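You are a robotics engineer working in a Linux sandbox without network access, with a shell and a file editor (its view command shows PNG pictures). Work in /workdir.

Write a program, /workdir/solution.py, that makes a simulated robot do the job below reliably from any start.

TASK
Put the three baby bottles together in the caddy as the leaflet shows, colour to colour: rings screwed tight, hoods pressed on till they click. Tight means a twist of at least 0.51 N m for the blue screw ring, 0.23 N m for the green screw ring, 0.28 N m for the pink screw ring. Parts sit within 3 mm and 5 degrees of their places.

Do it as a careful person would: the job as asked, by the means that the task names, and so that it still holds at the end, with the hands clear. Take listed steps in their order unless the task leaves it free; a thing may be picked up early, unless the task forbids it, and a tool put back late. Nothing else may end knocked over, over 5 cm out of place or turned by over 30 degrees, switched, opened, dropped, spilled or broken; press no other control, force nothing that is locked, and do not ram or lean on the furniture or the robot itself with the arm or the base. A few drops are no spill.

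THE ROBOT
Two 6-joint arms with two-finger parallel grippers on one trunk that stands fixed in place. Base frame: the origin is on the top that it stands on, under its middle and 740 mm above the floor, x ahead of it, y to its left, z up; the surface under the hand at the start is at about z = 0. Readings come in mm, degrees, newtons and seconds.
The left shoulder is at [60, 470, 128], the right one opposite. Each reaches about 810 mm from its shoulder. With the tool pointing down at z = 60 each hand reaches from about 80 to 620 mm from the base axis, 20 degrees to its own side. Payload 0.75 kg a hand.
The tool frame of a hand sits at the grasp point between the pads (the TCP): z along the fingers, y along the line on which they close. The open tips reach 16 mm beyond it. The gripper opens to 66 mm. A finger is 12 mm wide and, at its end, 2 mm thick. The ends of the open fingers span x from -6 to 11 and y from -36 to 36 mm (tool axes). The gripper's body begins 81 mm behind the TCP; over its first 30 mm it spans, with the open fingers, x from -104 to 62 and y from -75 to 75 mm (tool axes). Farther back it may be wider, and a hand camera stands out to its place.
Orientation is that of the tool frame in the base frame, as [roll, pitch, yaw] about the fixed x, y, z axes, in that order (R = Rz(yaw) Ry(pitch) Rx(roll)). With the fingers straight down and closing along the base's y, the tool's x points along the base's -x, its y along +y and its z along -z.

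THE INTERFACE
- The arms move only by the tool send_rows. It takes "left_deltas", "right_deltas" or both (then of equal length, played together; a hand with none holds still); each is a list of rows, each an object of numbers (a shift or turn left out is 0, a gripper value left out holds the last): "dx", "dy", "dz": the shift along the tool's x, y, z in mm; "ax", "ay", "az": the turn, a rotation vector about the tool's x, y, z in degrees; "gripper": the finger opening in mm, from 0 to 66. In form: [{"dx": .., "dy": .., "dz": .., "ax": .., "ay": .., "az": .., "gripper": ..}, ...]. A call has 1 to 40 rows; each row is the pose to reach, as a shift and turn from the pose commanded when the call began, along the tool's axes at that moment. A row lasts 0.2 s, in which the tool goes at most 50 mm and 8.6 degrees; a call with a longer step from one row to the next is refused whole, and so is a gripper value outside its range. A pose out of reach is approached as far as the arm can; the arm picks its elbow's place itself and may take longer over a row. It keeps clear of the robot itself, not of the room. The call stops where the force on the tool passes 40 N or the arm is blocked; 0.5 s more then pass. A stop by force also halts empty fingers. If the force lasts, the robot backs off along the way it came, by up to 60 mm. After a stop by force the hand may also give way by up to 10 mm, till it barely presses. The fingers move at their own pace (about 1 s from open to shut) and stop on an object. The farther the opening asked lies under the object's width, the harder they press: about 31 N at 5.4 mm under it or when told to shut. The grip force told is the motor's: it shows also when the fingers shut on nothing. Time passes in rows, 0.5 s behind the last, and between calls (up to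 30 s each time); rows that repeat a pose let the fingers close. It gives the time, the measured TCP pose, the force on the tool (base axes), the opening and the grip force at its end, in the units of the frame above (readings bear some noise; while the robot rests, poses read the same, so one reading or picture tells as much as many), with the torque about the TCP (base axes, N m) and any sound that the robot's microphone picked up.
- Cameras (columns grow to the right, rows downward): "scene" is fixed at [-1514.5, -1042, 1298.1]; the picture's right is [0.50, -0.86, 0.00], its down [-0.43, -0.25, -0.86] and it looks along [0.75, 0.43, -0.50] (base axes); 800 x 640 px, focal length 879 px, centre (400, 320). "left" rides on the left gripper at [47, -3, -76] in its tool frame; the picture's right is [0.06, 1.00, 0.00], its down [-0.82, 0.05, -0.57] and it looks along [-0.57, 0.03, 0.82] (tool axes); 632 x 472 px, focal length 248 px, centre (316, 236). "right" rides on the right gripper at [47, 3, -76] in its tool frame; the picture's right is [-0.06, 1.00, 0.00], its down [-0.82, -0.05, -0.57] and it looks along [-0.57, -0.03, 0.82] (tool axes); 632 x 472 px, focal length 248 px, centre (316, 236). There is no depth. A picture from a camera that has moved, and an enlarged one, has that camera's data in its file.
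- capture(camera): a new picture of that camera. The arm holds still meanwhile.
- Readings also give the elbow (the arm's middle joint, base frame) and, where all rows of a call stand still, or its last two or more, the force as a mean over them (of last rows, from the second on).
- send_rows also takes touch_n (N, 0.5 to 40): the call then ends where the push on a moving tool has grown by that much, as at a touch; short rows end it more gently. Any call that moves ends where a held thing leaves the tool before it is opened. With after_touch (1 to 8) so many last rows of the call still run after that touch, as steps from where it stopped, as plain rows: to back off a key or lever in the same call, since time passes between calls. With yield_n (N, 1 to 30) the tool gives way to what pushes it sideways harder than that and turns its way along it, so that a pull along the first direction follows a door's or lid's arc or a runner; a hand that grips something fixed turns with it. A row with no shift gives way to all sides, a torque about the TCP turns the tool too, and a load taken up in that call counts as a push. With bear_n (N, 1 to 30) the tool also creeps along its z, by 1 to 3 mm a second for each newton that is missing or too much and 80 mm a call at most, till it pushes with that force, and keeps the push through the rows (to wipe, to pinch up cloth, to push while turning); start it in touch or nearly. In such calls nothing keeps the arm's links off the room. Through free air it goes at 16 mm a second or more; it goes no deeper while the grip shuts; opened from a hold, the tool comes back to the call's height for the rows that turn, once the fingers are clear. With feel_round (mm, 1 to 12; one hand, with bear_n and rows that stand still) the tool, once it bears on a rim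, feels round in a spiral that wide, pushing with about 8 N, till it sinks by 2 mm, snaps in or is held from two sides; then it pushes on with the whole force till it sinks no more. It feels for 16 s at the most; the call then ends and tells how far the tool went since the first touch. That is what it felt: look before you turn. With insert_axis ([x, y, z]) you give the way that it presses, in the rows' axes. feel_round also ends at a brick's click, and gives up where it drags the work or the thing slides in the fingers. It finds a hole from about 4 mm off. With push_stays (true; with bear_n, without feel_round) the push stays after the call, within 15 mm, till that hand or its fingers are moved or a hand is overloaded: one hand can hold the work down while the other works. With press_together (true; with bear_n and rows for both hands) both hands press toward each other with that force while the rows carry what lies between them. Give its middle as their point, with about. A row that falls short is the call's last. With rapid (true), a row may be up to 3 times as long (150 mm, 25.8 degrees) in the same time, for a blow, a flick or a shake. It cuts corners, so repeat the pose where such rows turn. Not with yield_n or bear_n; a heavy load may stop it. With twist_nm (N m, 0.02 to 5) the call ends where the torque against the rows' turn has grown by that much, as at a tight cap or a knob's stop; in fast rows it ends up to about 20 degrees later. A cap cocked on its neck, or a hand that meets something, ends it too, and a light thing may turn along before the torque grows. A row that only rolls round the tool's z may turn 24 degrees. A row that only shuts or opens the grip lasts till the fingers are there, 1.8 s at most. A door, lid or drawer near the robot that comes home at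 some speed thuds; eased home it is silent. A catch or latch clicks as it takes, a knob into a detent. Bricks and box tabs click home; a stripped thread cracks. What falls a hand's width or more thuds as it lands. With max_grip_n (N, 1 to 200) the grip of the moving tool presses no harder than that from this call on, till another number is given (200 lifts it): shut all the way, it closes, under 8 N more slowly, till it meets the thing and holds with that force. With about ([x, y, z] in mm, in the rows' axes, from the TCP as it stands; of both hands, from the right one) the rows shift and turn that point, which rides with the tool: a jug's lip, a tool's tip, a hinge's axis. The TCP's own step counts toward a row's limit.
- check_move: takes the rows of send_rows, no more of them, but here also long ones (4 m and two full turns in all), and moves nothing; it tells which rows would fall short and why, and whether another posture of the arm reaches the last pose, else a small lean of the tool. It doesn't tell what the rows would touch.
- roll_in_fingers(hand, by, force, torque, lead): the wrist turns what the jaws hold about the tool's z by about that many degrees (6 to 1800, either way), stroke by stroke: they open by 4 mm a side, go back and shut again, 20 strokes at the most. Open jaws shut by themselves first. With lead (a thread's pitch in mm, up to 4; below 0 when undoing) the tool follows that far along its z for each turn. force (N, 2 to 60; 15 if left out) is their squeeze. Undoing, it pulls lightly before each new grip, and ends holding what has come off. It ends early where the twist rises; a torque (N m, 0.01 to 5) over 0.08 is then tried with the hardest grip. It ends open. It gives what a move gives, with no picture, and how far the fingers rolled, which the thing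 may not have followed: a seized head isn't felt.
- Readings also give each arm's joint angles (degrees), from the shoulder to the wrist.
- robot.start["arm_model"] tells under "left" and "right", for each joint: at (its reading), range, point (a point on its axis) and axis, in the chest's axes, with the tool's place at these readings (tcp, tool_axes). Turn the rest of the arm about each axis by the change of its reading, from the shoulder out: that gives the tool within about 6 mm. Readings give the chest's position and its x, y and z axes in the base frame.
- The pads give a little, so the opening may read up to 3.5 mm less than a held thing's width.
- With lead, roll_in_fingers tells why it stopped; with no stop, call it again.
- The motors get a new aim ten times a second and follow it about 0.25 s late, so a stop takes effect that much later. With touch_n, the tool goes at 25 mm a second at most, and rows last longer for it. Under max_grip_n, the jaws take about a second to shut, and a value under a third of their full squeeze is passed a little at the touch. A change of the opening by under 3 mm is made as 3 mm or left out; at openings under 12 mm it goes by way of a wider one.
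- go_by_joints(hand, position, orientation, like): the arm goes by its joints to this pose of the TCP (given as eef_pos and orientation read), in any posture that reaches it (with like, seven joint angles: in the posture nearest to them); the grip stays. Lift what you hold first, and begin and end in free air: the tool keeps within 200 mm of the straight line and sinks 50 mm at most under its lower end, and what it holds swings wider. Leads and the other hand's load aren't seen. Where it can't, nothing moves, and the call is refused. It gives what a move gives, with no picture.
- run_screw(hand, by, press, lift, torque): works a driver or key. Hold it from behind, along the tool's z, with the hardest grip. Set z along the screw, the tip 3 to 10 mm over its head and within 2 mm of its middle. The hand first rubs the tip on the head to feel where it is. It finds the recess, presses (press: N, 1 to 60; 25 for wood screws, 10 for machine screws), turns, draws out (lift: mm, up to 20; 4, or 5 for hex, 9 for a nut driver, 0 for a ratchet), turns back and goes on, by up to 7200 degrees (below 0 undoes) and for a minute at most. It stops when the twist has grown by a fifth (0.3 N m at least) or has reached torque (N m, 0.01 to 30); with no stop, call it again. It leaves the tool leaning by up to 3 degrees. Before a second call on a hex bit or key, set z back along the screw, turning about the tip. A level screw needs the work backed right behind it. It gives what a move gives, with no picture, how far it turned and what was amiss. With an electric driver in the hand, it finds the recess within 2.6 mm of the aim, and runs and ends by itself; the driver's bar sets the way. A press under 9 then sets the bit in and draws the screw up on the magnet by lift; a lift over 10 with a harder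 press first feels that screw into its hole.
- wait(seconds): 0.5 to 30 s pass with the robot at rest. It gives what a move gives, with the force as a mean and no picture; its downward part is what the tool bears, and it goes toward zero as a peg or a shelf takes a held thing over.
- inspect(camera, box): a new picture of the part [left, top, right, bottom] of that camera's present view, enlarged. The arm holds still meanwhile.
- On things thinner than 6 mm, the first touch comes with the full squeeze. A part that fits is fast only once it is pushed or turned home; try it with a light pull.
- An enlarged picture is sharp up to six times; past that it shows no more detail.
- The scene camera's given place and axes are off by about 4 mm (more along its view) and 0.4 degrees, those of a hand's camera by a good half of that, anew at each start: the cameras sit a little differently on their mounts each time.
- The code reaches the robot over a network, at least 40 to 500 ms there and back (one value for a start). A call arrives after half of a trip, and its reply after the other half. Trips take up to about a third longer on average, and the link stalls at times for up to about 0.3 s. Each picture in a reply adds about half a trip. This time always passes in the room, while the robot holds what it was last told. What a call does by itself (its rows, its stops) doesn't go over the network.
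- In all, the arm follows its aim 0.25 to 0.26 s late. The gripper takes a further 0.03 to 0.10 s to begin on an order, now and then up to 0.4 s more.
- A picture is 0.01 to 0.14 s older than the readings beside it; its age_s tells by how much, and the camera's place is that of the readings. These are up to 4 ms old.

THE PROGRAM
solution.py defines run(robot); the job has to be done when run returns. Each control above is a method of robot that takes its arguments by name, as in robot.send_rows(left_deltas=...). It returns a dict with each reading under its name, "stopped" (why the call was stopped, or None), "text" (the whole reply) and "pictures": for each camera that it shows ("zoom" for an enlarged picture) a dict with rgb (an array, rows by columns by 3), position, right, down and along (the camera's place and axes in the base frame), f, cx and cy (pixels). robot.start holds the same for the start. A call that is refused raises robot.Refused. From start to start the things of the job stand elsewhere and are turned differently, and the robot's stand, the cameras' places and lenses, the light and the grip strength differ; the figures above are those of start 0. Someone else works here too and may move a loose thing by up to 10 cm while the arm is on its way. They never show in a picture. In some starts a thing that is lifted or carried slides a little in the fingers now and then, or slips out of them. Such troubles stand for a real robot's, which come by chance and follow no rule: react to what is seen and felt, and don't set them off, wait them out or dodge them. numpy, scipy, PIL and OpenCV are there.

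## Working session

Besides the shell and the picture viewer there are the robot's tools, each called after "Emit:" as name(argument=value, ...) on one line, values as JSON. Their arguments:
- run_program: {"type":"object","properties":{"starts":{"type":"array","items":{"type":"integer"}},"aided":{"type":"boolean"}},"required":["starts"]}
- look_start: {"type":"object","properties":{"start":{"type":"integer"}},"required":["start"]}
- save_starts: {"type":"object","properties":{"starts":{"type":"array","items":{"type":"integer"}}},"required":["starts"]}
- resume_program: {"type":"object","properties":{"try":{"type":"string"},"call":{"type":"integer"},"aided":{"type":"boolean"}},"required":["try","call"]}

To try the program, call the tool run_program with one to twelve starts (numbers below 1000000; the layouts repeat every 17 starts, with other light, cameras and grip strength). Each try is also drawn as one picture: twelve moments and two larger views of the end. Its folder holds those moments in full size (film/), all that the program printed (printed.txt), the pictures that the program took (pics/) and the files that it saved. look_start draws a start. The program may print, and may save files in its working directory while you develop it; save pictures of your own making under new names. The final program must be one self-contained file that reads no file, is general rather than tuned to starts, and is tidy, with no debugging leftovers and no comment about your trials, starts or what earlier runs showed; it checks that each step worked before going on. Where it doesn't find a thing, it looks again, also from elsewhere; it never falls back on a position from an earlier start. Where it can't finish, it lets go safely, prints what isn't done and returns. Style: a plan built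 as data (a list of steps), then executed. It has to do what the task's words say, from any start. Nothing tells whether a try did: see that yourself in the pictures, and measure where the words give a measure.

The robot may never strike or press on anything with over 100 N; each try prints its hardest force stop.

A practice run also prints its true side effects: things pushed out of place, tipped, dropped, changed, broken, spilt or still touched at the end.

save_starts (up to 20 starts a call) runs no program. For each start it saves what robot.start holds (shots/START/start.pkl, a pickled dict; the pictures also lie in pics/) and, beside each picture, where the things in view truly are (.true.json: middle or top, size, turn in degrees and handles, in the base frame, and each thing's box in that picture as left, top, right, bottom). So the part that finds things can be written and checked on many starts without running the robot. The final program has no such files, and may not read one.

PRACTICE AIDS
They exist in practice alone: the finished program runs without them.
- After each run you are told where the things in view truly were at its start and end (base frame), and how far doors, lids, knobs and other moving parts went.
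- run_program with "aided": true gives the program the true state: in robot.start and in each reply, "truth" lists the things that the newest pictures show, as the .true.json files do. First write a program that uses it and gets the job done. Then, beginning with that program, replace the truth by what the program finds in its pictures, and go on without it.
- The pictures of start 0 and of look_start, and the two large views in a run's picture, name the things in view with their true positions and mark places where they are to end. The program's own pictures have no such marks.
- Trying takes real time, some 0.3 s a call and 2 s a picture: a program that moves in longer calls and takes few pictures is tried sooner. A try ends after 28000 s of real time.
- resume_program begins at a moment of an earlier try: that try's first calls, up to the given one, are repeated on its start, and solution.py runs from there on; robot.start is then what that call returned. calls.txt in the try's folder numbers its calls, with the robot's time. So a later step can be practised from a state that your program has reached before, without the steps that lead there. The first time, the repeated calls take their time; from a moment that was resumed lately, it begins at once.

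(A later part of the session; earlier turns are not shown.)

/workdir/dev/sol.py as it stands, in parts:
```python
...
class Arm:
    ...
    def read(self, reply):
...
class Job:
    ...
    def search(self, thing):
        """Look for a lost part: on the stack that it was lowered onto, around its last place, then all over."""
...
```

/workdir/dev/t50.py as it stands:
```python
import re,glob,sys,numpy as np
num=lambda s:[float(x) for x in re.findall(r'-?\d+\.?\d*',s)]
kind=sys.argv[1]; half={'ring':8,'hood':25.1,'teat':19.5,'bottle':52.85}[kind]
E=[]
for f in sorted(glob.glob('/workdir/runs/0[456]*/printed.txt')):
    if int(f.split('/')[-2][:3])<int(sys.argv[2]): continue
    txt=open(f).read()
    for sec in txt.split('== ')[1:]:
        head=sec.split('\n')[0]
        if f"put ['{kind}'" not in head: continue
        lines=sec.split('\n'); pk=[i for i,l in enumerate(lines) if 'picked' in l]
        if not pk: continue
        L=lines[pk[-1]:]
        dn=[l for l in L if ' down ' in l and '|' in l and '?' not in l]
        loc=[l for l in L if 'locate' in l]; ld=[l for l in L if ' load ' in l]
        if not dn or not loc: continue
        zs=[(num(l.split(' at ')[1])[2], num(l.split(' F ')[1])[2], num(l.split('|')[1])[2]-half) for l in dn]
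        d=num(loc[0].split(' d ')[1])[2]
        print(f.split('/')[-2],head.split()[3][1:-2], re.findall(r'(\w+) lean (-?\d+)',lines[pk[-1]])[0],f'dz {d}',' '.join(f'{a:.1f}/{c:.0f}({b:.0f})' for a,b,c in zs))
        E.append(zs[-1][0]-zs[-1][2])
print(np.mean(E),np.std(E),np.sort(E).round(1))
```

Emit:
run_program(starts=[1,2,10,11,14,16], aided=true)

```text
start 1: the program ran to its end; ended at 1053 s after 686 calls; force stops 0; side effects: none; picture: runs/070_start1/film.png
truly, at the start (base frame, mm): bottle caddy middle [410.0, -120.0, 17.0], turned 82.0 degrees; blue baby bottle middle [211.0, -388.0, 53.0], turned -100.0 degrees; bottle teat middle [350.0, 200.0, 20.0], turned -134.0 degrees; green baby bottle middle [262.0, 0.0, 53.0], turned 112.0 degrees; bottle teat middle [432.0, 118.0, 20.0], turned 159.0 degrees; pink baby bottle middle [318.0, -408.0, 53.0], turned 38.0 degrees; bottle teat middle [188.0, 33.0, 20.0], turned -171.0 degrees; blue screw ring middle [274.0, -247.0, 8.0], turned -178.0 degrees; blue bottle hood middle [186.0, -604.0, 26.0], turned 77.0 degrees; green screw ring middle [107.0, 146.0, 8.0], turned 60.0 degrees; green bottle hood middle [528.0, -329.0, 26.0], turned 97.0 degrees; pink screw ring middle [347.0, 287.0, 8.0], turned -138.0 degrees; pink bottle hood middle [341.0, -550.0, 26.0], turned 17.0 degrees; baby bottle leaflet middle [618.0, -64.0, 133.0], turned -83.0 degrees
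truly, at the end (base frame, mm): bottle caddy middle [402.0, -127.0, 17.0], turned 84.0 degrees; blue baby bottle middle [393.0, -211.0, 63.0], turned 113.0 degrees; bottle teat middle [410.0, -43.0, 132.0], turned -89.0 degrees; green baby bottle middle [403.0, -127.0, 63.0], turned -91.0 degrees; bottle teat middle [403.0, -126.0, 132.0], turned -29.0 degrees; pink baby bottle middle [411.0, -43.0, 63.0], turned 27.0 degrees; bottle teat middle [392.0, -211.0, 132.0], turned 29.0 degrees; blue screw ring middle [393.0, -211.0, 113.0], turned -144.0 degrees; blue bottle hood middle [393.0, -211.0, 135.0], turned 177.0 degrees; green screw ring middle [403.0, -127.0, 113.0], turned -57.0 degrees; green bottle hood middle [403.0, -127.0, 135.0], turned 135.0 degrees; pink screw ring middle [411.0, -43.0, 113.0], turned 84.0 degrees; pink bottle hood middle [411.0, -43.0, 135.0], turned 167.0 degrees
.............................................................................................................................................................................................................................................................................................................................................................................................................................................................................................................................................................................................................................................................................................................................................................................................................................................................................................................................................................................................................................................................................................................................................................................................................................................................................................................................................................................................................................................................................................................................................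.............................................................................................................................................................................................................................................................................................................................................................................................................................................................................................................................................................................................................................................................................................................................................................................................................................................................................................................................................................................
RESULT DONE calls 686 real 2007 ['7@225 teat does not sit in its place']

start 2: the program ran to its end; ended at 1021 s after 613 calls; force stops 0; side effects: none; picture: runs/070_start2/film.png
truly, at the start (base frame, mm): bottle caddy middle [329.0, -37.0, 17.0], turned -89.0 degrees; blue baby bottle middle [68.0, -242.0, 53.0], turned 71.0 degrees; bottle teat middle [422.0, 284.0, 20.0], turned -22.0 degrees; green baby bottle middle [293.0, -240.0, 53.0], turned -98.0 degrees; bottle teat middle [303.0, 145.0, 20.0], turned 51.0 degrees; pink baby bottle middle [380.0, -363.0, 53.0], turned -108.0 degrees; bottle teat middle [243.0, 321.0, 20.0], turned -62.0 degrees; blue screw ring middle [436.0, 10.0, 8.0], turned 123.0 degrees; blue bottle hood middle [211.0, 37.0, 26.0], turned 52.0 degrees; green screw ring middle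 [390.0, 170.0, 8.0], turned -171.0 degrees; green bottle hood middle [315.0, -468.0, 26.0], turned -9.0 degrees; pink screw ring middle [212.0, 126.0, 8.0], turned -71.0 degrees; pink bottle hood middle [172.0, -257.0, 26.0], turned -63.0 degrees; baby bottle leaflet middle [621.0, 75.0, 133.0], turned -96.0 degrees
truly, at the end (base frame, mm): bottle caddy middle [325.0, -38.0, 17.0], turned -87.0 degrees; blue baby bottle middle [321.0, 46.0, 63.0], turned -117.0 degrees; bottle teat middle [326.0, -38.0, 132.0], turned -136.0 degrees; green baby bottle middle [325.0, -39.0, 63.0], turned 159.0 degrees; pink baby bottle middle [329.0, -122.0, 63.0], turned -170.0 degrees; bottle teat middle [330.0, -121.0, 132.0], turned -75.0 degrees; blue screw ring middle [321.0, 46.0, 113.0], turned 156.0 degrees; blue bottle hood middle [321.0, 46.0, 135.0], turned 64.0 degrees; green screw ring middle [325.0, -39.0, 113.0], turned -80.0 degrees; green bottle hood middle [325.0, -39.0, 135.0], turned 47.0 degrees; pink screw ring middle [329.0, -122.0, 113.0], turned -54.0 degrees; pink bottle hood middle [329.0, -122.0, 135.0], turned -18.0 degrees
..................................................................................................................................................................................................................................................................................................................................................................................................................................................................................................................................................................................................................................................................................................................................................................................................................................................................................................................................................................................................................................................................................................................................................................................................................................................................................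........................................................................................................................................................................................................................................................................................................................................................................................................................................................................................................................................................................................................................................................................................................................................................................................................................................................................................................................................................................................................................................................................................................................................................................................................................................
RESULT DONE calls 613 real 1889 ['6@192 teat does not sit in its place']

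start 10: the program ran to its end; ended at 1161 s after 627 calls; force stops 0; side effects: none; picture: runs/070_start10/film.png
truly, at the start (base frame, mm): bottle caddy middle [272.0, -91.0, 17.0], turned -176.0 degrees; blue baby bottle middle [280.0, -212.0, 53.0], turned 121.0 degrees; bottle teat middle [304.0, 37.0, 20.0], turned 132.0 degrees; green baby bottle middle [271.0, -361.0, 53.0], turned -163.0 degrees; bottle teat middle [217.0, 257.0, 20.0], turned 27.0 degrees; pink baby bottle middle [352.0, -364.0, 53.0], turned -140.0 degrees; bottle teat middle [345.0, 280.0, 20.0], turned -157.0 degrees; blue screw ring middle [318.0, 353.0, 8.0], turned 119.0 degrees; blue bottle hood middle [377.0, 39.0, 26.0], turned 84.0 degrees; green screw ring middle [114.0, 234.0, 8.0], turned 27.0 degrees; green bottle hood middle [499.0, -263.0, 26.0], turned -145.0 degrees; pink screw ring middle [141.0, 348.0, 8.0], turned 174.0 degrees; pink bottle hood middle [59.0, -131.0, 26.0], turned -107.0 degrees; baby bottle leaflet middle [577.0, 89.0, 133.0], turned -99.0 degrees
truly, at the end (base frame, mm): bottle caddy middle [270.0, -93.0, 17.0], turned -178.0 degrees; blue baby bottle middle [355.0, -90.0, 63.0], turned -29.0 degrees; bottle teat middle [355.0, -91.0, 132.0], turned -42.0 degrees; green baby bottle middle [271.0, -93.0, 63.0], turned 95.0 degrees; bottle teat middle [270.0, -92.0, 132.0], turned 2.0 degrees; pink baby bottle middle [186.0, -95.0, 63.0], turned -88.0 degrees; bottle teat middle [186.0, -95.0, 132.0], turned 170.0 degrees; blue screw ring middle [355.0, -90.0, 113.0], turned -55.0 degrees; blue bottle hood middle [355.0, -90.0, 135.0], turned 70.0 degrees; green screw ring middle [271.0, -93.0, 113.0], turned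 124.0 degrees; green bottle hood middle [271.0, -93.0, 135.0], turned -84.0 degrees; pink screw ring middle [186.0, -95.0, 113.0], turned -30.0 degrees; pink bottle hood middle [186.0, -95.0, 135.0], turned 175.0 degrees
..................................................................................................................................................................................................................................................................................................................................................................................................................................................................................................................................................................................................................................................................................................................................................................................................................................................................................................................................................................................................................................................................................................................................................................................................................................................................................................................................................................................................................................................................................................................................................................................................................................................................................................................................................................................................................................................................................................................................................................................................................................................................................................................................................................................................................................................................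..............................................................................................................................................................................................................................................................................................
RESULT DONE calls 627 real 2133 []

start 11: the program ran to its end; ended at 1275 s after 702 calls; force stops 0; side effects: none; picture: runs/070_start11/film.png
truly, at the start (base frame, mm): bottle caddy middle [323.0, -52.0, 17.0], turned 95.0 degrees; blue baby bottle middle [97.0, -64.0, 53.0], turned -156.0 degrees; bottle teat middle [291.0, 297.0, 20.0], turned -58.0 degrees; green baby bottle middle [332.0, 183.0, 53.0], turned -47.0 degrees; pink baby bottle middle [450.0, -261.0, 53.0], turned 13.0 degrees; bottle teat middle [411.0, 36.0, 20.0], turned -97.0 degrees; blue screw ring middle [101.0, 300.0, 8.0], turned 88.0 degrees; blue bottle hood middle [50.0, -269.0, 26.0], turned 56.0 degrees; green screw ring middle [419.0, 419.0, 8.0], turned -77.0 degrees; green bottle hood middle [453.0, -367.0, 26.0], turned -118.0 degrees; pink screw ring middle [409.0, 320.0, 8.0], turned 18.0 degrees; pink bottle hood middle [235.0, -338.0, 26.0], turned 145.0 degrees; baby bottle leaflet middle [614.0, 137.0, 133.0], turned -91.0 degrees
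truly, at the end (base frame, mm): bottle caddy middle [318.0, -61.0, 17.0], turned 96.0 degrees; blue baby bottle middle [328.0, -145.0, 63.0], turned 25.0 degrees; green baby bottle middle [318.0, -61.0, 63.0], turned 162.0 degrees; pink baby bottle middle [309.0, 23.0, 63.0], turned -53.0 degrees; blue screw ring middle [328.0, -145.0, 113.0], turned -92.0 degrees; blue bottle hood middle [328.0, -145.0, 135.0], turned -7.0 degrees; green screw ring middle [318.0, -61.0, 113.0], turned 52.0 degrees; green bottle hood middle [318.0, -61.0, 135.0], turned -127.0 degrees; pink screw ring middle [309.0, 23.0, 113.0], turned 29.0 degrees; pink bottle hood middle [309.0, 23.0, 135.0], turned 74.0 degrees
........................................................................................................................................................................................................................................................................................................................................................................................................................................................................................................................................................................................................................................................................................................................................................................................................................................................................................................................................................................................................................................................................................................................................................................................................................................................................................................................................................................................................................................................................................................................................................................................................................................................................................................................................................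................................................................................................................................................................................................................................................................................................................................................................................................................................................................................................................................................................................................................................................................................................................
RESULT DONE calls 702 real 2173 ['5@192 right hand was stopped: stopped in row 4 (right hand): t', '6@239 teat has moved']

start 14: the program ran to its end; ended at 991 s after 614 calls; force stops 0; side effects: none; picture: runs/070_start14/film.png
truly, at the start (base frame, mm): bottle caddy middle [332.0, -25.0, 17.0], turned -94.0 degrees; blue baby bottle middle [330.0, -273.0, 53.0], turned 10.0 degrees; bottle teat middle [256.0, 233.0, 20.0], turned -163.0 degrees; green baby bottle middle [176.0, -80.0, 53.0], turned -137.0 degrees; bottle teat middle [197.0, 5.0, 20.0], turned 69.0 degrees; pink baby bottle middle [435.0, -298.0, 53.0], turned -64.0 degrees; bottle teat middle [230.0, 109.0, 20.0], turned -54.0 degrees; blue screw ring middle [397.0, 216.0, 8.0], turned 137.0 degrees; blue bottle hood middle [229.0, -277.0, 26.0], turned -165.0 degrees; green screw ring middle [432.0, 102.0, 8.0], turned 38.0 degrees; green bottle hood middle [364.0, -540.0, 26.0], turned -125.0 degrees; pink screw ring middle [418.0, 372.0, 8.0], turned -166.0 degrees; pink bottle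 hood middle [346.0, -369.0, 26.0], turned 48.0 degrees; baby bottle leaflet middle [602.0, 36.0, 133.0], turned -94.0 degrees
truly, at the end (base frame, mm): bottle caddy middle [331.0, -29.0, 17.0], turned -94.0 degrees; blue baby bottle middle [337.0, 56.0, 63.0], turned -95.0 degrees; bottle teat middle [325.0, -113.0, 132.0], turned -179.0 degrees; green baby bottle middle [330.0, -29.0, 63.0], turned 77.0 degrees; bottle teat middle [330.0, -28.0, 132.0], turned -68.0 degrees; pink baby bottle middle [325.0, -113.0, 63.0], turned -124.0 degrees; blue screw ring middle [337.0, 56.0, 113.0], turned 149.0 degrees; blue bottle hood middle [337.0, 56.0, 135.0], turned 89.0 degrees; green screw ring middle [330.0, -29.0, 113.0], turned 114.0 degrees; green bottle hood middle [330.0, -29.0, 135.0], turned -54.0 degrees; pink screw ring middle [325.0, -113.0, 113.0], turned -135.0 degrees; pink bottle hood middle [325.0, -113.0, 135.0], turned 125.0 degrees
..................................................................................................................................................................................................................................................................................................................................................................................................................................................................................................................................................................................................................................................................................................................................................................................................................................................................................................................................................................................................................................................................................................................................................................................................................................................................................................................................................................................................................................................................................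..............................................................................................................................................................................................................................................................................................................................................................................................................................................................................................................................................................................................................................................................................................................................................................................................................................................................................................................................................................................................................................................................................
RESULT DONE calls 614 real 1850 []

start 16: the program ran to its end; ended at 522 s after 329 calls; force stops 2, the hardest at 48 N; side effects: none; picture: runs/070_start16/film.png
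truly, at the start (base frame, mm): bottle caddy middle [307.0, -118.0, 17.0], turned 101.0 degrees; blue baby bottle middle [38.0, -271.0, 53.0], turned -119.0 degrees; bottle teat middle [456.0, 154.0, 20.0], turned -48.0 degrees; green baby bottle middle [324.0, -304.0, 53.0], turned -70.0 degrees; bottle teat middle [190.0, -206.0, 20.0], turned -80.0 degrees; pink baby bottle middle [374.0, -493.0, 53.0], turned 35.0 degrees; bottle teat middle [312.0, 223.0, 20.0], turned 7.0 degrees; blue screw ring middle [440.0, -24.0, 8.0], turned -57.0 degrees; blue bottle hood middle [202.0, -622.0, 26.0], turned 66.0 degrees; green screw ring middle [373.0, 134.0, 8.0], turned -141.0 degrees; green bottle hood middle [310.0, -398.0, 26.0], turned -154.0 degrees; pink screw ring middle [67.0, -89.0, 8.0], turned -22.0 degrees; pink bottle hood middle [420.0, -409.0, 26.0], turned 15.0 degrees; baby bottle leaflet middle [608.0, -204.0, 133.0], turned -92.0 degrees
truly, at the end (base frame, mm): bottle caddy middle [305.0, -120.0, 17.0], turned 100.0 degrees; blue baby bottle middle [245.0, -263.0, 53.0], turned 106.0 degrees; bottle teat middle [306.0, -119.0, 133.0], turned 172.0 degrees; green baby bottle middle [305.0, -119.0, 63.0], turned -129.0 degrees; bottle teat middle [244.0, -263.0, 122.0], turned 149.0 degrees; pink baby bottle middle [291.0, -36.0, 63.0], turned 14.0 degrees; bottle teat middle [292.0, -35.0, 133.0], turned 96.0 degrees; blue screw ring middle [245.0, -263.0, 103.0], turned 3.0 degrees; blue bottle hood middle [202.0, -622.0, 26.0], turned 66.0 degrees; green screw ring middle [373.0, 134.0, 8.0], turned -141.0 degrees; green bottle hood middle [310.0, -398.0, 26.0], turned -154.0 degrees; pink screw ring middle [67.0, -89.0, 8.0], turned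 -22.0 degrees; pink bottle hood middle [420.0, -409.0, 26.0], turned 15.0 degrees; baby bottle leaflet middle [608.0, -204.0, 133.0], turned -92.0 degrees
....................................................................................................................................................................................................................................................................................................................................................................................................................................................................................................................................................................................................................................................................................................................................................................................................................................................................................................................................................................................................................................................................................................................................................................................................................................................................................................................................................................................................................................................................................................................................................................................................................................................................................................................................................................................................................................................................................................................................................................................................................................................................................................................................................................................................................................................................................................................................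................................................................................................................................................................................................
RESULT 9 calls 329 real 877 ['6@163 teat is not where it was']
```

```bash
cd /workdir; python3 dev/t50.py ring 70 2>/dev/null| cut -c1-200; sed -i 's/0\[456\]\*/0[4567]*/' dev/t50.py dev/t37.py; python3 dev/t50.py ring 70 | cut -c1-220;  python3 dev/t50.py hood 70 | cut -c1-160; grep -h "REMEDY\|HEARD" runs/070_start16/printed.txt | cut -c1-220; tail -22 runs/070_start16/printed.txt | cut -c1-170 | head -16
```

```text
nan nan []
070_start1 blue ('right', '0') dz 0.2 111.5/111(5) 111.1/111(20) 111.0/111(19) 111.0/111(20) 110.9/111(19)
070_start1 green ('right', '50') dz 1.8 115.3/116(6) 110.7/111(6) 110.7/111(2) 110.2/111(11) 110.2/111(11) 110.3/111(9)
070_start1 pink ('left', '-30') dz 0.8 116.8/117(6) 112.3/112(14) 112.3/112(9) 112.2/112(13) 112.1/112(10) 112.1/112(12)
070_start10 blue ('left', '-30') dz 0.1 113.9/111(2) 113.1/111(15) 113.1/111(14) 113.0/111(12) 112.9/111(7)
070_start10 green ('left', '20') dz 1.3 114.2/114(4) 112.0/111(15) 111.8/111(13) 111.2/111(4) 111.1/111(13)
070_start10 pink ('left', '-20') dz 0.2 116.5/115(4) 112.3/111(14) 112.4/111(11) 112.5/111(8) 112.6/111(17) 112.3/111(18)
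070_start11 blue ('left', '40') dz 0.4 117.7/117(4) 111.5/111(7) 111.5/111(10)
070_start11 green ('left', '-20') dz 0.3 117.8/118(6) 115.8/116(5)
070_start11 pink ('left', '0') dz -0.1 116.9/118(4) 114.1/115(18)
070_start14 blue ('left', '0') dz 0.7 122.1/122(6) 112.5/112(1) 111.6/111(5)
070_start14 green ('left', '-20') dz 0.3 118.7/118(4) 116.3/116(8)
070_start14 pink ('left', '30') dz 0.6 117.8/118(0) 111.3/111(9) 111.3/111(9)
070_start16 blue ('right', '-10') dz 0.4 117.6/118(7) 110.9/111(14)
070_start2 blue ('left', '10') dz 0.1 117.5/118(6) 110.1/111(13)
070_start2 green ('left', '-20') dz -0.3 115.4/116(3) 114.8/115(10)
070_start2 pink ('right', '-20') dz 0.8 118.8/119(6) 118.4/118(19)
0.14999999999999858 0.712390342438752 [-0.9 -0.9 -0.7 -0.2 -0.2 -0.1 -0.1  0.1  0.1  0.3  0.3  0.4  0.5  0.6
  1.3  1.9]
070_start1 blue ('right', '10') dz 0.2 119.7/121(6)
070_start1 green ('right', '10') dz -0.4 119.3/121(5)
070_start1 pink ('right', '10') dz -0.3 123.0/124(5) 119.7/121(5)
070_start10 blue ('right', '10') dz 0.6 118.5/120(6)
070_start10 green ('right', '10') dz -0.1 119.7/121(10)
070_start10 pink ('right', '30') dz 0.1 119.2/120(6)
070_start11 blue ('right', '30') dz -0.0 121.9/123(6) 118.1/119(5)
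070_start11 green ('right', '10') dz 0.5 122.0/123(6) 116.2/118(1)
070_start11 pink ('right', '10') dz 0.2 118.9/120(6)
070_start14 blue ('right', '20') dz 0.1 120.7/122(5) 119.6/121(8)
070_start14 green ('right', '10') dz 0.3 119.1/121(5)
070_start14 pink ('right', '10') dz 0.1 119.2/121(9)
070_start2 blue ('left', '10') dz -0.7 119.4/121(5)
070_start2 green ('right', '10') dz -1.0 118.3/121(3)
070_start2 pink ('right', '10') dz -0.6 119.4/122(5)
-1.4800000000000049 0.5217917847826533 [-2.6 -2.5 -1.8 -1.7 -1.7 -1.6 -1.5 -1.4 -1.3 -1.2 -1.2 -1.2 -1.  -0.8
 -0.7]
  [317] HEARD None STOP stopped in row 12 (right hand): the force on the tool passed its limit at 48 N (the readings are from after the stop); the commanded pose is now the measured one
REMEDY failed recover the right hand was stopped: stopped in row 12 (right hand): the force on the tool passed its limit at 48 N (the readings are from after the stop); the commanded pose is now the measured one [ 241.85
  [322] HEARD None STOP stopped in row 4 (right hand): the force on the tool passed its limit at 46 N (the readings are from after the stop); the commanded pose is now the measured one
REMEDY failed recover the right hand was stopped: stopped in row 4 (right hand): the force on the tool passed its limit at 46 N (the readings are from after the stop); the commanded pose is now the measured one [ 233.41 
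REMEDY worked unload
  [301] fit ring check_top sup 0.83 seen 0.77 d [-0.3 -0.2 -0.4] -> [ 312.6 -205.3  112.6] tilt 0.7 | [321.0, -202.0, 113.0] yaw -4.0 tilt 0
  [304] fit teat locate sup 0.73 seen 1.00 d [ 0.5 -0.7 -0.1] -> [ 313.4 -205.8  132.4] tilt 0.1 | [320.0, -202.0, 132.0] yaw 143.0 tilt 0
  [307] fit teat locate sup 0.80 seen 1.00 d [-0.3 -0.2 -0.6] -> [ 313.1 -206.   131.9] tilt 0.2 | [320.0, -202.0, 132.0] yaw 143.0 tilt 0
  [312] picked blue ring right lean -10 gap 43.0 | [320.0, -204.0, 146.0] yaw -4.0 tilt 1
  [317] HEARD None STOP stopped in row 12 (right hand): the force on the tool passed its limit at 48 N (the readings are from after the stop); the commanded pose is now t
REMEDY failed recover the right hand was stopped: stopped in row 12 (right hand): the force on the tool passed its limit at 48 N (the readings are from after the stop); t
  [322] HEARD None STOP stopped in row 4 (right hand): the force on the tool passed its limit at 46 N (the readings are from after the stop); the commanded pose is now th
REMEDY failed recover the right hand was stopped: stopped in row 4 (right hand): the force on the tool passed its limit at 46 N (the readings are from after the stop); th
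  [323] down 3 at [ 242.2 -268.7   94.4] F [-0.7  0.9 27.9] | [249.0, -268.0, 104.0] yaw -3.0 tilt 3
  [325] placed blue ring at [ 241.5 -269.2  102.3] | [245.0, -263.0, 103.0] yaw 3.0 tilt 0
REMEDY worked unload
TROUBLE end of test
Traceback (most recent call last):
  File "solution.py", line 1899, in run
    try: getattr(job,action)(*args); break
         ~~~~~~~~~~~~~~~~~~~^^^^^^^
```

```bash
cd /workdir; awk '/^== 5/,/^== 7/' runs/070_start11/printed.txt | cut -c1-220 | head -60; for n in 2 11 14; do awk '/^== 8/,/^== 14/' runs/070_start$n/printed.txt | grep "placed\|check_top" | cut -c1-170; done
```

```text
== 5 put ['teat', 'blue'] n=174 real 494
  [177] fit teat locate sup 0.97 seen 1.00 d [0.2 0.3 0. ] -> [412.   35.5  19.5] tilt 0.0 | [411.0, 36.0, 20.0] yaw -97.0 tilt 0
  [180] fit teat locate sup 1.00 seen 1.00 d [-0.1  0.   0.3] -> [411.9  35.5  19.8] tilt 0.0 | [411.0, 36.0, 20.0] yaw -97.0 tilt 0
  [192] HEARD None STOP stopped in row 4 (right hand): the held thing left the tool; the commanded pose is now the measured one
TROUBLE 192 the right hand was stopped: stopped in row 4 (right hand): the held thing left the tool; the commanded pose is now the measured one
  [200] notice teat False [412.1  35.   55.3] axis [ 0. -0.  1.] | [411.0, 37.0, 20.0] yaw -102.0 tilt 0
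  [203] notice teat False [412.4  46.1  10.9] axis [ 0.06  0.93 -0.36] | [411.0, 37.0, 20.0] yaw -102.0 tilt 0
  [208] notice teat True [412.4  35.2  19.5] axis [0. 0. 1.] | [411.0, 37.0, 20.0] yaw -102.0 tilt 0
  [208] search teat [412.4  35.2  19.5] axis [0. 0. 1.] tilt 0 | [411.0, 37.0, 20.0] yaw -102.0 tilt 0
  [213] fit teat locate sup 0.98 seen 1.00 d [-0.1  0.7  0.1] -> [412.3  35.9  19.6] tilt 0.0 | [411.0, 37.0, 20.0] yaw -102.0 tilt 0
  [216] fit teat locate sup 0.97 seen 1.00 d [-0.   0.   0.3] -> [412.3  35.9  19.8] tilt 0.0 | [411.0, 37.0, 20.0] yaw -102.0 tilt 0
  [221] picked teat right lean -30 gap 18.3 | [411.0, 33.0, 56.0] yaw -102.0 tilt 1
  [224] fit teat see_load sup 1.00 seen 0.50 d [ 0.9 -0.6  0.7] -> [ 383.2 -167.4  158. ] tilt 0.7 | [383.0, -167.0, 160.0] yaw -72.0 tilt 1
  [224] fit teat see_load sup 0.93 seen 0.51 d [ 0.8 -0.7  1.2] -> [ 383.  -167.5  156. ] tilt 0.6 | [383.0, -167.0, 160.0] yaw -72.0 tilt 1
  [224] fit teat see_load sup 0.98 seen 0.52 d [-0.5  0.  -0.4] -> [ 381.7 -166.7  151.9] tilt 0.5 | [383.0, -167.0, 160.0] yaw -72.0 tilt 1
  [224] fit teat see_load sup 0.98 seen 0.53 d [-0.6 -0.   0. ] -> [ 381.7 -166.8  149.8] tilt 0.6 | [383.0, -167.0, 160.0] yaw -72.0 tilt 1
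  [224] fit teat see_load sup 0.98 seen 0.53 d [-0.6 -0.   0.4] -> [ 381.6 -166.8  147.7] tilt 0.6 | [383.0, -167.0, 160.0] yaw -72.0 tilt 1
  [224] load [ 383.2 -167.4  158. ] tilt 0.7 gap 18.3
  [224] fit bottle locate sup 0.95 seen 0.85 d [ 1.  -0.3  0.6] -> [ 330.9 -136.4   63.5] tilt 0.2 | [330.0, -136.0, 63.0] yaw 155.0 tilt 0
  [227] down 3 at [ 331.  -137.   114.4] F [2.1 1.5 4.9] | [330.0, -137.0, 135.0] yaw -73.0 tilt 0
  [228] down 2 at [ 330.9 -136.4  112. ] F [1.3 0.3 9.4] | [330.0, -137.0, 133.0] yaw -72.0 tilt 0
  [231] placed teat at [ 330.8 -136.5  132.5] | [331.0, -138.0, 133.0] yaw -74.0 tilt 0
  [234] fit teat locate sup 0.87 seen 1.00 d [-1.1  0.2  1.3] -> [ 329.8 -136.9  133.8] tilt 0.3 | [331.0, -138.0, 133.0] yaw -74.0 tilt 0
  [234] fit teat check_top sup 0.86 seen 1.00 d [ 0.2 -1.   1.9] -> [ 330.  -137.4  134.4] tilt 0.3 | [331.0, -138.0, 133.0] yaw -74.0 tilt 0
== 6 put ['teat', 'green'] n=234 real 652
  [239] fit teat look sup 0.04 seen 1.00 d [-6.2  0.3 -0. ] -> [130.6  20.7  19.5] tilt 0.0 | [186.0, 67.0, 20.0] yaw 124.0 tilt 0
  [239] notice teat True [185.6  67.   19.5] axis [0. 0. 1.] | [186.0, 67.0, 20.0] yaw 124.0 tilt 0
  [239] fit teat locate sup 0.99 seen 1.00 d [-0.  -0.  -0.1] -> [185.6  67.   19.4] tilt 0.0 | [186.0, 67.0, 20.0] yaw 124.0 tilt 0
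TROUBLE 239 the teat has moved
  [245] fit teat locate sup 1.00 seen 1.00 d [ 0.8 -0.5  0.1] -> [186.4  66.5  19.6] tilt 0.0 | [186.0, 67.0, 20.0] yaw 124.0 tilt 0
  [248] fit teat locate sup 1.00 seen 1.00 d [-0.2  0.2  0.2] -> [186.2  66.7  19.7] tilt 0.0 | [186.0, 67.0, 20.0] yaw 124.0 tilt 0
  [253] picked teat left lean -20 gap 18.6 | [188.0, 66.0, 58.0] yaw 125.0 tilt 0
  [256] fit teat see_load sup 0.98 seen 0.57 d [0.  0.3 0.2] -> [360.5 -17.5 160.8] tilt 0.6 | [361.0, -16.0, 162.0] yaw 145.0 tilt 0
  [256] fit teat see_load sup 0.80 seen 0.56 d [0.1 0.3 0.3] -> [360.6 -17.6 158.3] tilt 0.6 | [361.0, -16.0, 162.0] yaw 145.0 tilt 0
  [256] fit teat see_load sup 0.92 seen 0.56 d [0.  0.3 0.7] -> [360.5 -17.5 156.3] tilt 0.9 | [361.0, -16.0, 162.0] yaw 145.0 tilt 0
  [256] fit teat see_load sup 0.76 seen 0.57 d [-0.1  0.2  0.6] -> [360.3 -17.6 153.6] tilt 0.6 | [361.0, -16.0, 162.0] yaw 145.0 tilt 0
  [256] fit teat see_load sup 0.70 seen 0.57 d [ 0.1 -0.1  0. ] -> [360.5 -18.  150.6] tilt 0.3 | [361.0, -16.0, 162.0] yaw 145.0 tilt 0
  [256] load [360.5 -17.5 160.8] tilt 0.6 gap 18.6
  [256] fit bottle locate sup 0.87 seen 0.93 d [ 0.  -2.6  0.4] -> [322.6 -54.4  63.2] tilt 0.2 | [323.0, -54.0, 63.0] yaw -67.0 tilt 0
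  [267] down 3 at [321.3 -55.6 115.5] F [ 1.  -1.   4.2] | [322.0, -55.0, 136.0] yaw 145.0 tilt 1
  [268] down 2 at [321.7 -55.8 111.8] F [  7.9 -13.5   1.1] | [323.0, -56.0, 133.0] yaw 145.0 tilt 0
  [271] placed teat at [322.5 -54.2 132.5] | [323.0, -52.0, 133.0] yaw 146.0 tilt 0
  [275] fit teat locate sup 0.75 seen 1.00 d [-0.9  2.   0.1] -> [321.8 -52.  132.6] tilt 0.2 | [323.0, -52.0, 133.0] yaw 146.0 tilt 0
  [275] fit teat check_top sup 0.93 seen 0.98 d [ 0.1  0.5 -0.1] -> [321.7 -51.7 132.4] tilt 1.0 | [323.0, -52.0, 133.0] yaw 146.0 tilt 0
== 7 put ['teat', 'pink'] n=275 real 758
  [284] placed blue ring at [325.2  45.1 119. ] | [328.0, 48.0, 119.0] yaw 113.0 tilt 0
  [287] fit ring check_top sup 0.77 seen 0.81 d [ 0.6 -0.  -0.4] -> [325.4  44.9 118.6] tilt 0.7 | [328.0, 48.0, 119.0] yaw 113.0 tilt 0
  [336] fit ring check_top sup 0.77 seen 0.77 d [ 0.5  0.4 -0.4] -> [325.6  46.6 112.6] tilt 0.7 | [328.0, 48.0, 113.0] yaw 154.0 tilt 0
  [359] placed green ring at [325.8 -38.5 119. ] | [329.0, -36.0, 119.0] yaw -116.0 tilt 0
  [362] fit ring check_top sup 0.86 seen 0.82 d [ 0.6  0.  -0.2] -> [327.5 -38.1 118.8] tilt 0.4 | [329.0, -36.0, 119.0] yaw -116.0 tilt 0
  [417] fit ring check_top sup 0.80 seen 0.76 d [ 0.3 -0.3 -1.8] -> [321.8 -39.5 111.2] tilt 1.0 | [325.0, -39.0, 113.0] yaw -81.0 tilt 0
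  [445] placed pink ring at [ 326.3 -121.7  119. ] | [329.0, -122.0, 119.0] yaw -95.0 tilt 0
  [448] fit ring check_top sup 0.88 seen 0.80 d [-0.1  0.2 -1.4] -> [ 325.6 -122.4  117.6] tilt 0.1 | [329.0, -122.0, 119.0] yaw -95.0 tilt 0
  [498] fit ring check_top sup 0.91 seen 0.76 d [-0.  -0.1 -1.3] -> [ 325.6 -122.8  111.7] tilt 0.1 | [329.0, -122.0, 113.0] yaw -54.0 tilt 0
  [329] placed blue ring at [ 330.3 -136.8  119. ] | [331.0, -136.0, 119.0] yaw -135.0 tilt 0
  [332] fit ring check_top sup 0.86 seen 0.81 d [ 0.3 -0.3 -0.8] -> [ 329.8 -136.3  118.2] tilt 0.5 | [331.0, -136.0, 119.0] yaw -135.0 tilt 0
  [389] fit ring check_top sup 0.81 seen 0.78 d [ 0.4 -0.2  0.2] -> [ 330.4 -136.7  113.2] tilt 0.3 | [330.0, -137.0, 113.0] yaw -93.0 tilt 0
  [414] placed green ring at [322.2 -53.9 119. ] | [322.0, -53.0, 119.0] yaw 15.0 tilt 0
  [418] fit ring check_top sup 0.93 seen 0.82 d [-0.  -0.5 -1.1] -> [321.6 -53.4 117.9] tilt 0.2 | [322.0, -53.0, 119.0] yaw 15.0 tilt 0
  [474] fit ring check_top sup 0.86 seen 0.76 d [ 0.1  0.2 -0.5] -> [320.1 -55.6 112.5] tilt 0.6 | [318.0, -56.0, 113.0] yaw 52.0 tilt 0
  [497] placed pink ring at [311.8  27.8 119. ] | [311.0, 27.0, 119.0] yaw -15.0 tilt 0
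  [500] fit ring check_top sup 0.86 seen 0.82 d [-0.3  0.1 -0.2] -> [311.2  27.7 118.8] tilt 1.4 | [311.0, 27.0, 119.0] yaw -15.0 tilt 0
  [579] fit ring check_top sup 0.88 seen 0.76 d [0.1 0.1 1.2] -> [309.8  23.1 114.2] tilt 1.4 | [309.0, 23.0, 113.0] yaw 29.0 tilt 0
  [255] placed blue ring at [340.2  55.8 119. ] | [337.0, 57.0, 119.0] yaw 116.0 tilt 0
  [258] fit ring check_top sup 0.82 seen 0.82 d [ 0.3 -0.5 -0.9] -> [340.2  54.5 118.1] tilt 0.6 | [337.0, 57.0, 119.0] yaw 116.0 tilt 0
  [318] fit ring check_top sup 0.88 seen 0.77 d [ 0.3  0.5 -1.1] -> [340.5  55.8 111.9] tilt 0.3 | [337.0, 58.0, 113.0] yaw 150.0 tilt 0
  [339] placed green ring at [332.1 -30.1 119. ] | [332.0, -27.0, 119.0] yaw 67.0 tilt 0
  [342] fit ring check_top sup 0.90 seen 0.82 d [ 0.4 -0.4 -0.3] -> [334.2 -29.4 118.7] tilt 0.1 | [332.0, -27.0, 119.0] yaw 67.0 tilt 0
  [394] fit ring check_top sup 0.92 seen 0.77 d [-0.2  0.4  0.5] -> [333.  -30.9 113.5] tilt 1.6 | [331.0, -28.0, 113.0] yaw 114.0 tilt 0
  [421] placed pink ring at [ 326.8 -114.6  119. ] | [326.0, -112.0, 119.0] yaw -175.0 tilt 0
  [424] fit ring check_top sup 0.92 seen 0.82 d [0.1 0.1 0.1] -> [ 327.5 -114.   119.1] tilt 1.0 | [326.0, -112.0, 119.0] yaw -175.0 tilt 0
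  [476] fit ring check_top sup 0.89 seen 0.76 d [-0.2 -0.1  0.1] -> [ 326.3 -115.2  113.1] tilt 0.3 | [325.0, -113.0, 113.0] yaw -135.0 tilt 0
```

```bash
cd /workdir; awk '/^== 7/,/TROUBLE/' runs/070_start1/printed.txt | grep -v "see_load" | cut -c1-200; awk '/^== 6/,/TROUBLE/' runs/070_start2/printed.txt | grep -v "see_load"| cut -c1-200; cat dev/t31.py | head -30
```

```text
== 7 put ['teat', 'pink'] n=186 real 426
  [191] fit teat locate sup 1.00 seen 1.00 d [0.  2.9 0.3] -> [355.9 200.5  19.8] tilt 0.0 | [350.0, 200.0, 20.0] yaw -134.0 tilt 0
  [194] fit teat locate sup 1.00 seen 1.00 d [0.1 0.1 0.3] -> [356.  200.6  19.8] tilt 0.0 | [350.0, 200.0, 20.0] yaw -134.0 tilt 0
  [199] picked teat left lean -30 gap 18.8 | [351.0, 202.0, 56.0] yaw -133.0 tilt 0
  [203] load [376.8 -15.1 154.3] tilt 0.1 gap 18.8
  [203] fit bottle locate sup 0.82 seen 0.84 d [ 0.8 -3.9  0.5] -> [428.1 -43.2  63.4] tilt 0.1 | [422.0, -36.0, 63.0] yaw 159.0 tilt 0
  [212] down 3 at [429.4 -43.6 115.7] F [ 2.5 -3.6  6.1] | [423.0, -40.0, 143.0] yaw 57.0 tilt 0
  [213] down 2 at [429.  -44.3 111.7] F [ 11.5 -19.4   2. ] | [423.0, -40.0, 139.0] yaw 56.0 tilt 0
  [216] placed teat at [428.2 -43.2 132.5] | [424.0, -38.0, 135.0] yaw 57.0 tilt 18
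  [219] fit teat locate sup 0.66 seen 1.00 d [-0.5  3.1 -0.6] -> [427.5 -40.  131.9] tilt 0.1 | [424.0, -38.0, 135.0] yaw 57.0 tilt 18
  [219] fit teat check_top sup 0.50 seen 1.00 d [ 2.2 -0.3  3.2] -> [429.9 -40.4 135.7] tilt 0.7 | [424.0, -38.0, 135.0] yaw 57.0 tilt 18
  [222] fit teat locate sup 0.69 seen 1.00 d [-0.9  1.4 -0.4] -> [426.8 -38.6 132.1] tilt 0.1 | [424.0, -38.0, 135.0] yaw 57.0 tilt 18
  [222] fit teat check_top sup 0.58 seen 1.00 d [0.3 0.  3. ] -> [427.1 -38.7 135.5] tilt 1.4 | [424.0, -38.0, 135.0] yaw 57.0 tilt 18
  [225] fit teat locate sup 0.68 seen 1.00 d [-1.1  0.6 -0.3] -> [425.6 -37.7 132.2] tilt 0.2 | [424.0, -38.0, 135.0] yaw 57.0 tilt 18
  [225] fit teat check_top sup 0.71 seen 0.84 d [ 0.1 -0.5  1.3] -> [425.8 -38.7 133.8] tilt 8.2 | [424.0, -38.0, 135.0] yaw 57.0 tilt 18
TROUBLE 225 the teat does not sit in its place
== 6 put ['teat', 'green'] n=163 real 393
  [166] fit teat locate sup 1.00 seen 1.00 d [0.9 0.  0.4] -> [419.5 282.2  19.9] tilt 0.0 | [422.0, 284.0, 20.0] yaw -22.0 tilt 0
  [169] fit teat locate sup 1.00 seen 1.00 d [-0.   0.   0.3] -> [419.5 282.2  19.8] tilt 0.0 | [422.0, 284.0, 20.0] yaw -22.0 tilt 0
  [174] picked teat left lean -20 gap 18.5 | [423.0, 284.0, 57.0] yaw -23.0 tilt 0
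  [177] load [339.2   0.7 160.7] tilt 0.8 gap 18.5
  [177] fit bottle locate sup 0.86 seen 0.87 d [1.6 0.  0.3] -> [326.7 -38.   63.2] tilt 0.1 | [330.0, -37.0, 63.0] yaw -58.0 tilt 0
  [180] down 3 at [325.5 -38.7 112.3] F [ 4.2 -5.7  8.6] | [329.0, -37.0, 132.0] yaw 17.0 tilt 0
  [183] placed teat at [326.6 -38.  132.5] | [329.0, -36.0, 134.0] yaw 10.0 tilt 9
  [186] fit teat locate sup 0.75 seen 1.00 d [0.1 0.3 1.6] -> [326.9 -37.4 134.1] tilt 0.2 | [329.0, -36.0, 134.0] yaw 10.0 tilt 9
  [186] fit teat check_top sup 0.98 seen 1.00 d [0.1 0.5 2.8] -> [326.7 -37.2 135.3] tilt 7.6 | [329.0, -36.0, 134.0] yaw 10.0 tilt 9
  [189] fit teat locate sup 0.69 seen 1.00 d [-1.4 -1.1 -0.6] -> [325.3 -38.9 131.9] tilt 0.0 | [329.0, -36.0, 134.0] yaw 10.0 tilt 9
  [189] fit teat check_top sup 0.85 seen 0.94 d [-0.8  0.9  2. ] -> [324.5 -37.9 134.5] tilt 8.0 | [329.0, -36.0, 134.0] yaw 10.0 tilt 9
  [192] fit teat locate sup 0.69 seen 1.00 d [-0.4 -0.4 -0.9] -> [324.9 -39.3 131.6] tilt 0.0 | [329.0, -36.0, 134.0] yaw 10.0 tilt 9
  [192] fit teat check_top sup 0.87 seen 0.95 d [-0.7  0.9  2. ] -> [324.1 -38.3 134.5] tilt 8.1 | [329.0, -36.0, 134.0] yaw 10.0 tilt 9
TROUBLE 192 the teat does not sit in its place
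import pickle,sys,glob,re,numpy as np
sys.path.insert(0,'/workdir/dev'); from sol import *
np.set_printoptions(precision=1,suppress=True,floatmode='fixed',sign=' ')
arr=lambda s:np.array(s.replace(',',' ').split(),float)
rows=[]
for d in sorted(sum((glob.glob(f'/workdir/runs/{p}*') for p in sys.argv[1:]),[])):
    L={e['n']:e for e in pickle.load(open(d+'/log.pkl','rb'))}; s=open(d+'/printed.txt').read()
    for m in re.finditer(r"\[(\d+)\] fit teat locate[^\n]*-> \[([^\]]*)\] tilt \S+ \| \[([^\]]*)\][^\n]*\n  \[(\d+)\] picked teat (\w+) lean (\S+) gap (\S+) \| \[([^\]]*)\] yaw \S+ tilt (\d+)(.*?)placed teat at [^\n]*tilt (\d+)",s,re.S):
        if '\n' in m.group(2) or int(m.group(9))>10: continue
        seg=m.group(10); h=m.group(5)
        ld=re.findall(r"\] load \[([^\]]*)\]",seg); tl=re.findall(r"see_load.*\| \[([^\]]*)\]",seg); b=re.findall(r"\[(\d+)\] fit bottle locate sup (\S+) seen (\S+).*-> \[([^\]]*)\] tilt \S+ \| \[([^\]]*)\]",seg); dn=re.findall(r"\[(\d+)\] down",seg)
        if not b or not dn: continue
        fr=lambda n:(lambda R:(lambda f:np.array([f,np.cross(UP,f),UP]))(unit(np.cross(UP,R[:,1]))*np.sign(np.cross(UP,R[:,1])@-R[:,0])))(Rotation.from_euler('xyz',L[n]['reply'][h+'_orientation'],degrees=True).as_matrix())
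        n=int(dn[0])-1; M=fr(n); T=L[n]['reply']['truth']; bt=arr(b[-1][4])
        te=min((np.array(t['centre']) for t in T if 'teat' in t['name']),key=lambda c:norm(c-bt-80*UP))
        err=M@(te-bt); el=M@(arr(ld[-1])-arr(tl[-1])); eb=M@(arr(b[-1][3])-bt); ep=fr(int(m.group(4)))@(arr(m.group(2))-arr(m.group(3)))
        rows.append((int(m.group(6)),f"{d[-12:]} {n} {h[0]} lean {m.group(6):>3} err {err[:2]} rel {eb-el} load {el} bottle {eb} sup {b[-1][1]} {b[-1][2]} pick {ep[:2]} tilt {m.group(11)}"))
for r in sorted(rows): print(r[1])
```

```bash
cd /workdir; cat > dev/t52.py <<'E'
import re,glob,sys,numpy as np
num=lambda s:[float(x) for x in re.findall(r'-?\d+\.?\d*',s)]
for f in sorted(glob.glob('/workdir/runs/0[4567]*/printed.txt')):
    if int(f.split('/')[-2][:3])<int(sys.argv[1]): continue
    txt=open(f).read()
    for m in re.finditer(r"picked teat (\w+) lean (\S+) gap (\S+)((?:(?!picked).)*?)placed teat at \[([^\]]*)\] \| \[([^\]]*)\] yaw \S+ tilt (\d+)",txt,re.S):
        if num(m.group(5))[2]<100: continue
        L=m.group(4).split('\n'); ld=[i for i,l in enumerate(L) if '] load' in l]
        if not ld: continue
        sl=[l for l in L[:ld[-1]] if 'see_load' in l][-5:]
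        if len(sl)<5 or '?' in sl[0]: continue
        sup=[num(l.split('sup')[1])[0] for l in sl]; z=[num(l.split('->')[1])[2] for l in sl]; zl=num(L[ld[-1]].split('load')[1])[2]
        k=int(np.argmin(abs(np.array(z)-zl))); tz=num(sl[0].split('|')[1])[2]
        dn=[l for l in L[ld[-1]:] if ' down ' in l]
        if not dn or '?' in dn[-1]: continue
        e=num(dn[0].split(' at ')[1])[2]+19.5-num(dn[0].split('|')[1])[2]
        print(f.split('/')[-2],m.group(1)[0],m.group(2),'gap',m.group(3),num(L[ld[-1]].split('gap')[1])[0],'k',k,sup,f'z0-true {z[0]-tz:.1f} e {e:.1f} downs',[(num(l.split(' at ')[1])[2],num(l.split('|')[1])[2]) for l in dn][-1],'TILT' if int(m.group(7))>3 else 'tilt',m.group(7))
E
python3 dev/t52.py 46 > /tmp/o.txt; wc -l /tmp/o.txt; grep -v " k 0 " /tmp/o.txt | cut -c1-170; echo; grep TILT /tmp/o.txt | cut -c1-170; python3 - <<'E'
import re,numpy as np
z=[float(re.search(r'z0-true (\S+)',l).group(1)) for l in open('/tmp/o.txt')]
print(np.sort(z).round(1))
E
```

```text
109 /tmp/o.txt
046_start119 l 50 gap 18.4 18.4 k 1 [0.53, 0.63, 0.57, 0.63, 0.5] z0-true 0.0 e -2.6 downs (111.9, 134.0) tilt 0
051_start143 r 10 gap 18.1 18.1 k 1 [0.51, 0.88, 0.89, 0.86, 0.8] z0-true 5.6 e 1.5 downs (114.3, 133.0) tilt 0
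051_start159 l -20 gap 18.0 18.0 k 2 [0.78, 0.73, 0.92, 0.8, 0.69] z0-true -1.0 e -5.3 downs (109.0, 134.0) tilt 0
055_start151 l -20 gap 18.4 18.4 k 1 [0.84, 0.96, 0.94, 0.73, 0.78] z0-true -2.6 e -4.0 downs (110.5, 134.0) tilt 0
063_start127 l -20 gap 18.6 17.9 k 2 [0.71, 0.88, 1.0, 1.0, 1.0] z0-true 1.7 e -2.5 downs (110.6, 133.0) tilt 0
070_start1 r -20 gap 18.5 18.5 k 1 [0.62, 0.83, 0.85, 0.83, 0.66] z0-true -0.8 e -2.0 downs (110.6, 133.0) tilt 0
070_start1 l -30 gap 18.8 18.8 k 3 [0.57, 0.63, 0.74, 0.88, 0.89] z0-true -1.1 e -7.8 downs (111.7, 139.0) TILT 18

046_start119 l 20 gap 18.4 18.4 k 0 [0.86, 0.64, 0.7, 0.47, 0.46] z0-true -1.9 e -1.1 downs (112.6, 134.0) TILT 36
050_start136 l 20 gap 18.4 18.4 k 0 [0.75, 0.67, 0.81, 0.39, 0.41] z0-true -1.8 e -1.3 downs (112.0, 133.0) TILT 35
050_start137 l 40 gap 17.7 17.7 k 0 [0.87, 0.83, 0.57, 0.55, 0.44] z0-true -0.1 e -0.4 downs (110.2, 130.0) TILT 45
051_start145 l 30 gap 18.6 18.6 k 0 [0.94, 0.72, 0.38, 0.39, 0.38] z0-true -0.2 e 0.2 downs (111.8, 132.0) TILT 42
051_start145 r 10 gap 16.2 16.2 k 0 [0.61, 0.61, 0.6, 0.55, 0.49] z0-true 10.2 e 10.4 downs (114.5, 126.0) TILT 76
051_start147 l 40 gap 18.4 18.2 k 0 [0.73, 0.64, 0.73, 0.37, 0.3] z0-true 0.5 e 0.0 downs (111.5, 131.0) TILT 73
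070_start1 l -30 gap 18.8 18.8 k 3 [0.57, 0.63, 0.74, 0.88, 0.89] z0-true -1.1 e -7.8 downs (111.7, 139.0) TILT 18
070_start2 l -20 gap 18.5 18.5 k 0 [0.88, 0.78, 0.69, 0.82, 0.84] z0-true -1.3 e -0.2 downs (112.3, 132.0) TILT 9
[-4.7 -4.2 -3.5 -3.4 -3.1 -3.  -2.9 -2.7 -2.6 -2.6 -2.5 -2.4 -2.4 -2.3
 -2.1 -2.  -1.9 -1.9 -1.9 -1.9 -1.8 -1.8 -1.8 -1.7 -1.7 -1.7 -1.6 -1.6
 -1.6 -1.4 -1.4 -1.4 -1.4 -1.3 -1.3 -1.3 -1.3 -1.2 -1.2 -1.2 -1.2 -1.2
 -1.2 -1.1 -1.1 -1.1 -1.1 -1.1 -1.  -1.  -1.  -1.  -1.  -0.9 -0.9 -0.9
 -0.9 -0.9 -0.9 -0.9 -0.9 -0.8 -0.8 -0.8 -0.7 -0.7 -0.7 -0.7 -0.6 -0.6
 -0.6 -0.6 -0.6 -0.6 -0.6 -0.5 -0.5 -0.4 -0.4 -0.3 -0.3 -0.3 -0.2 -0.2
 -0.2 -0.2 -0.1 -0.1  0.   0.   0.   0.   0.1  0.2  0.2  0.3  0.3  0.3
  0.5  0.5  0.6  0.7  0.7  0.8  1.2  1.7  2.   5.6 10.2]
```

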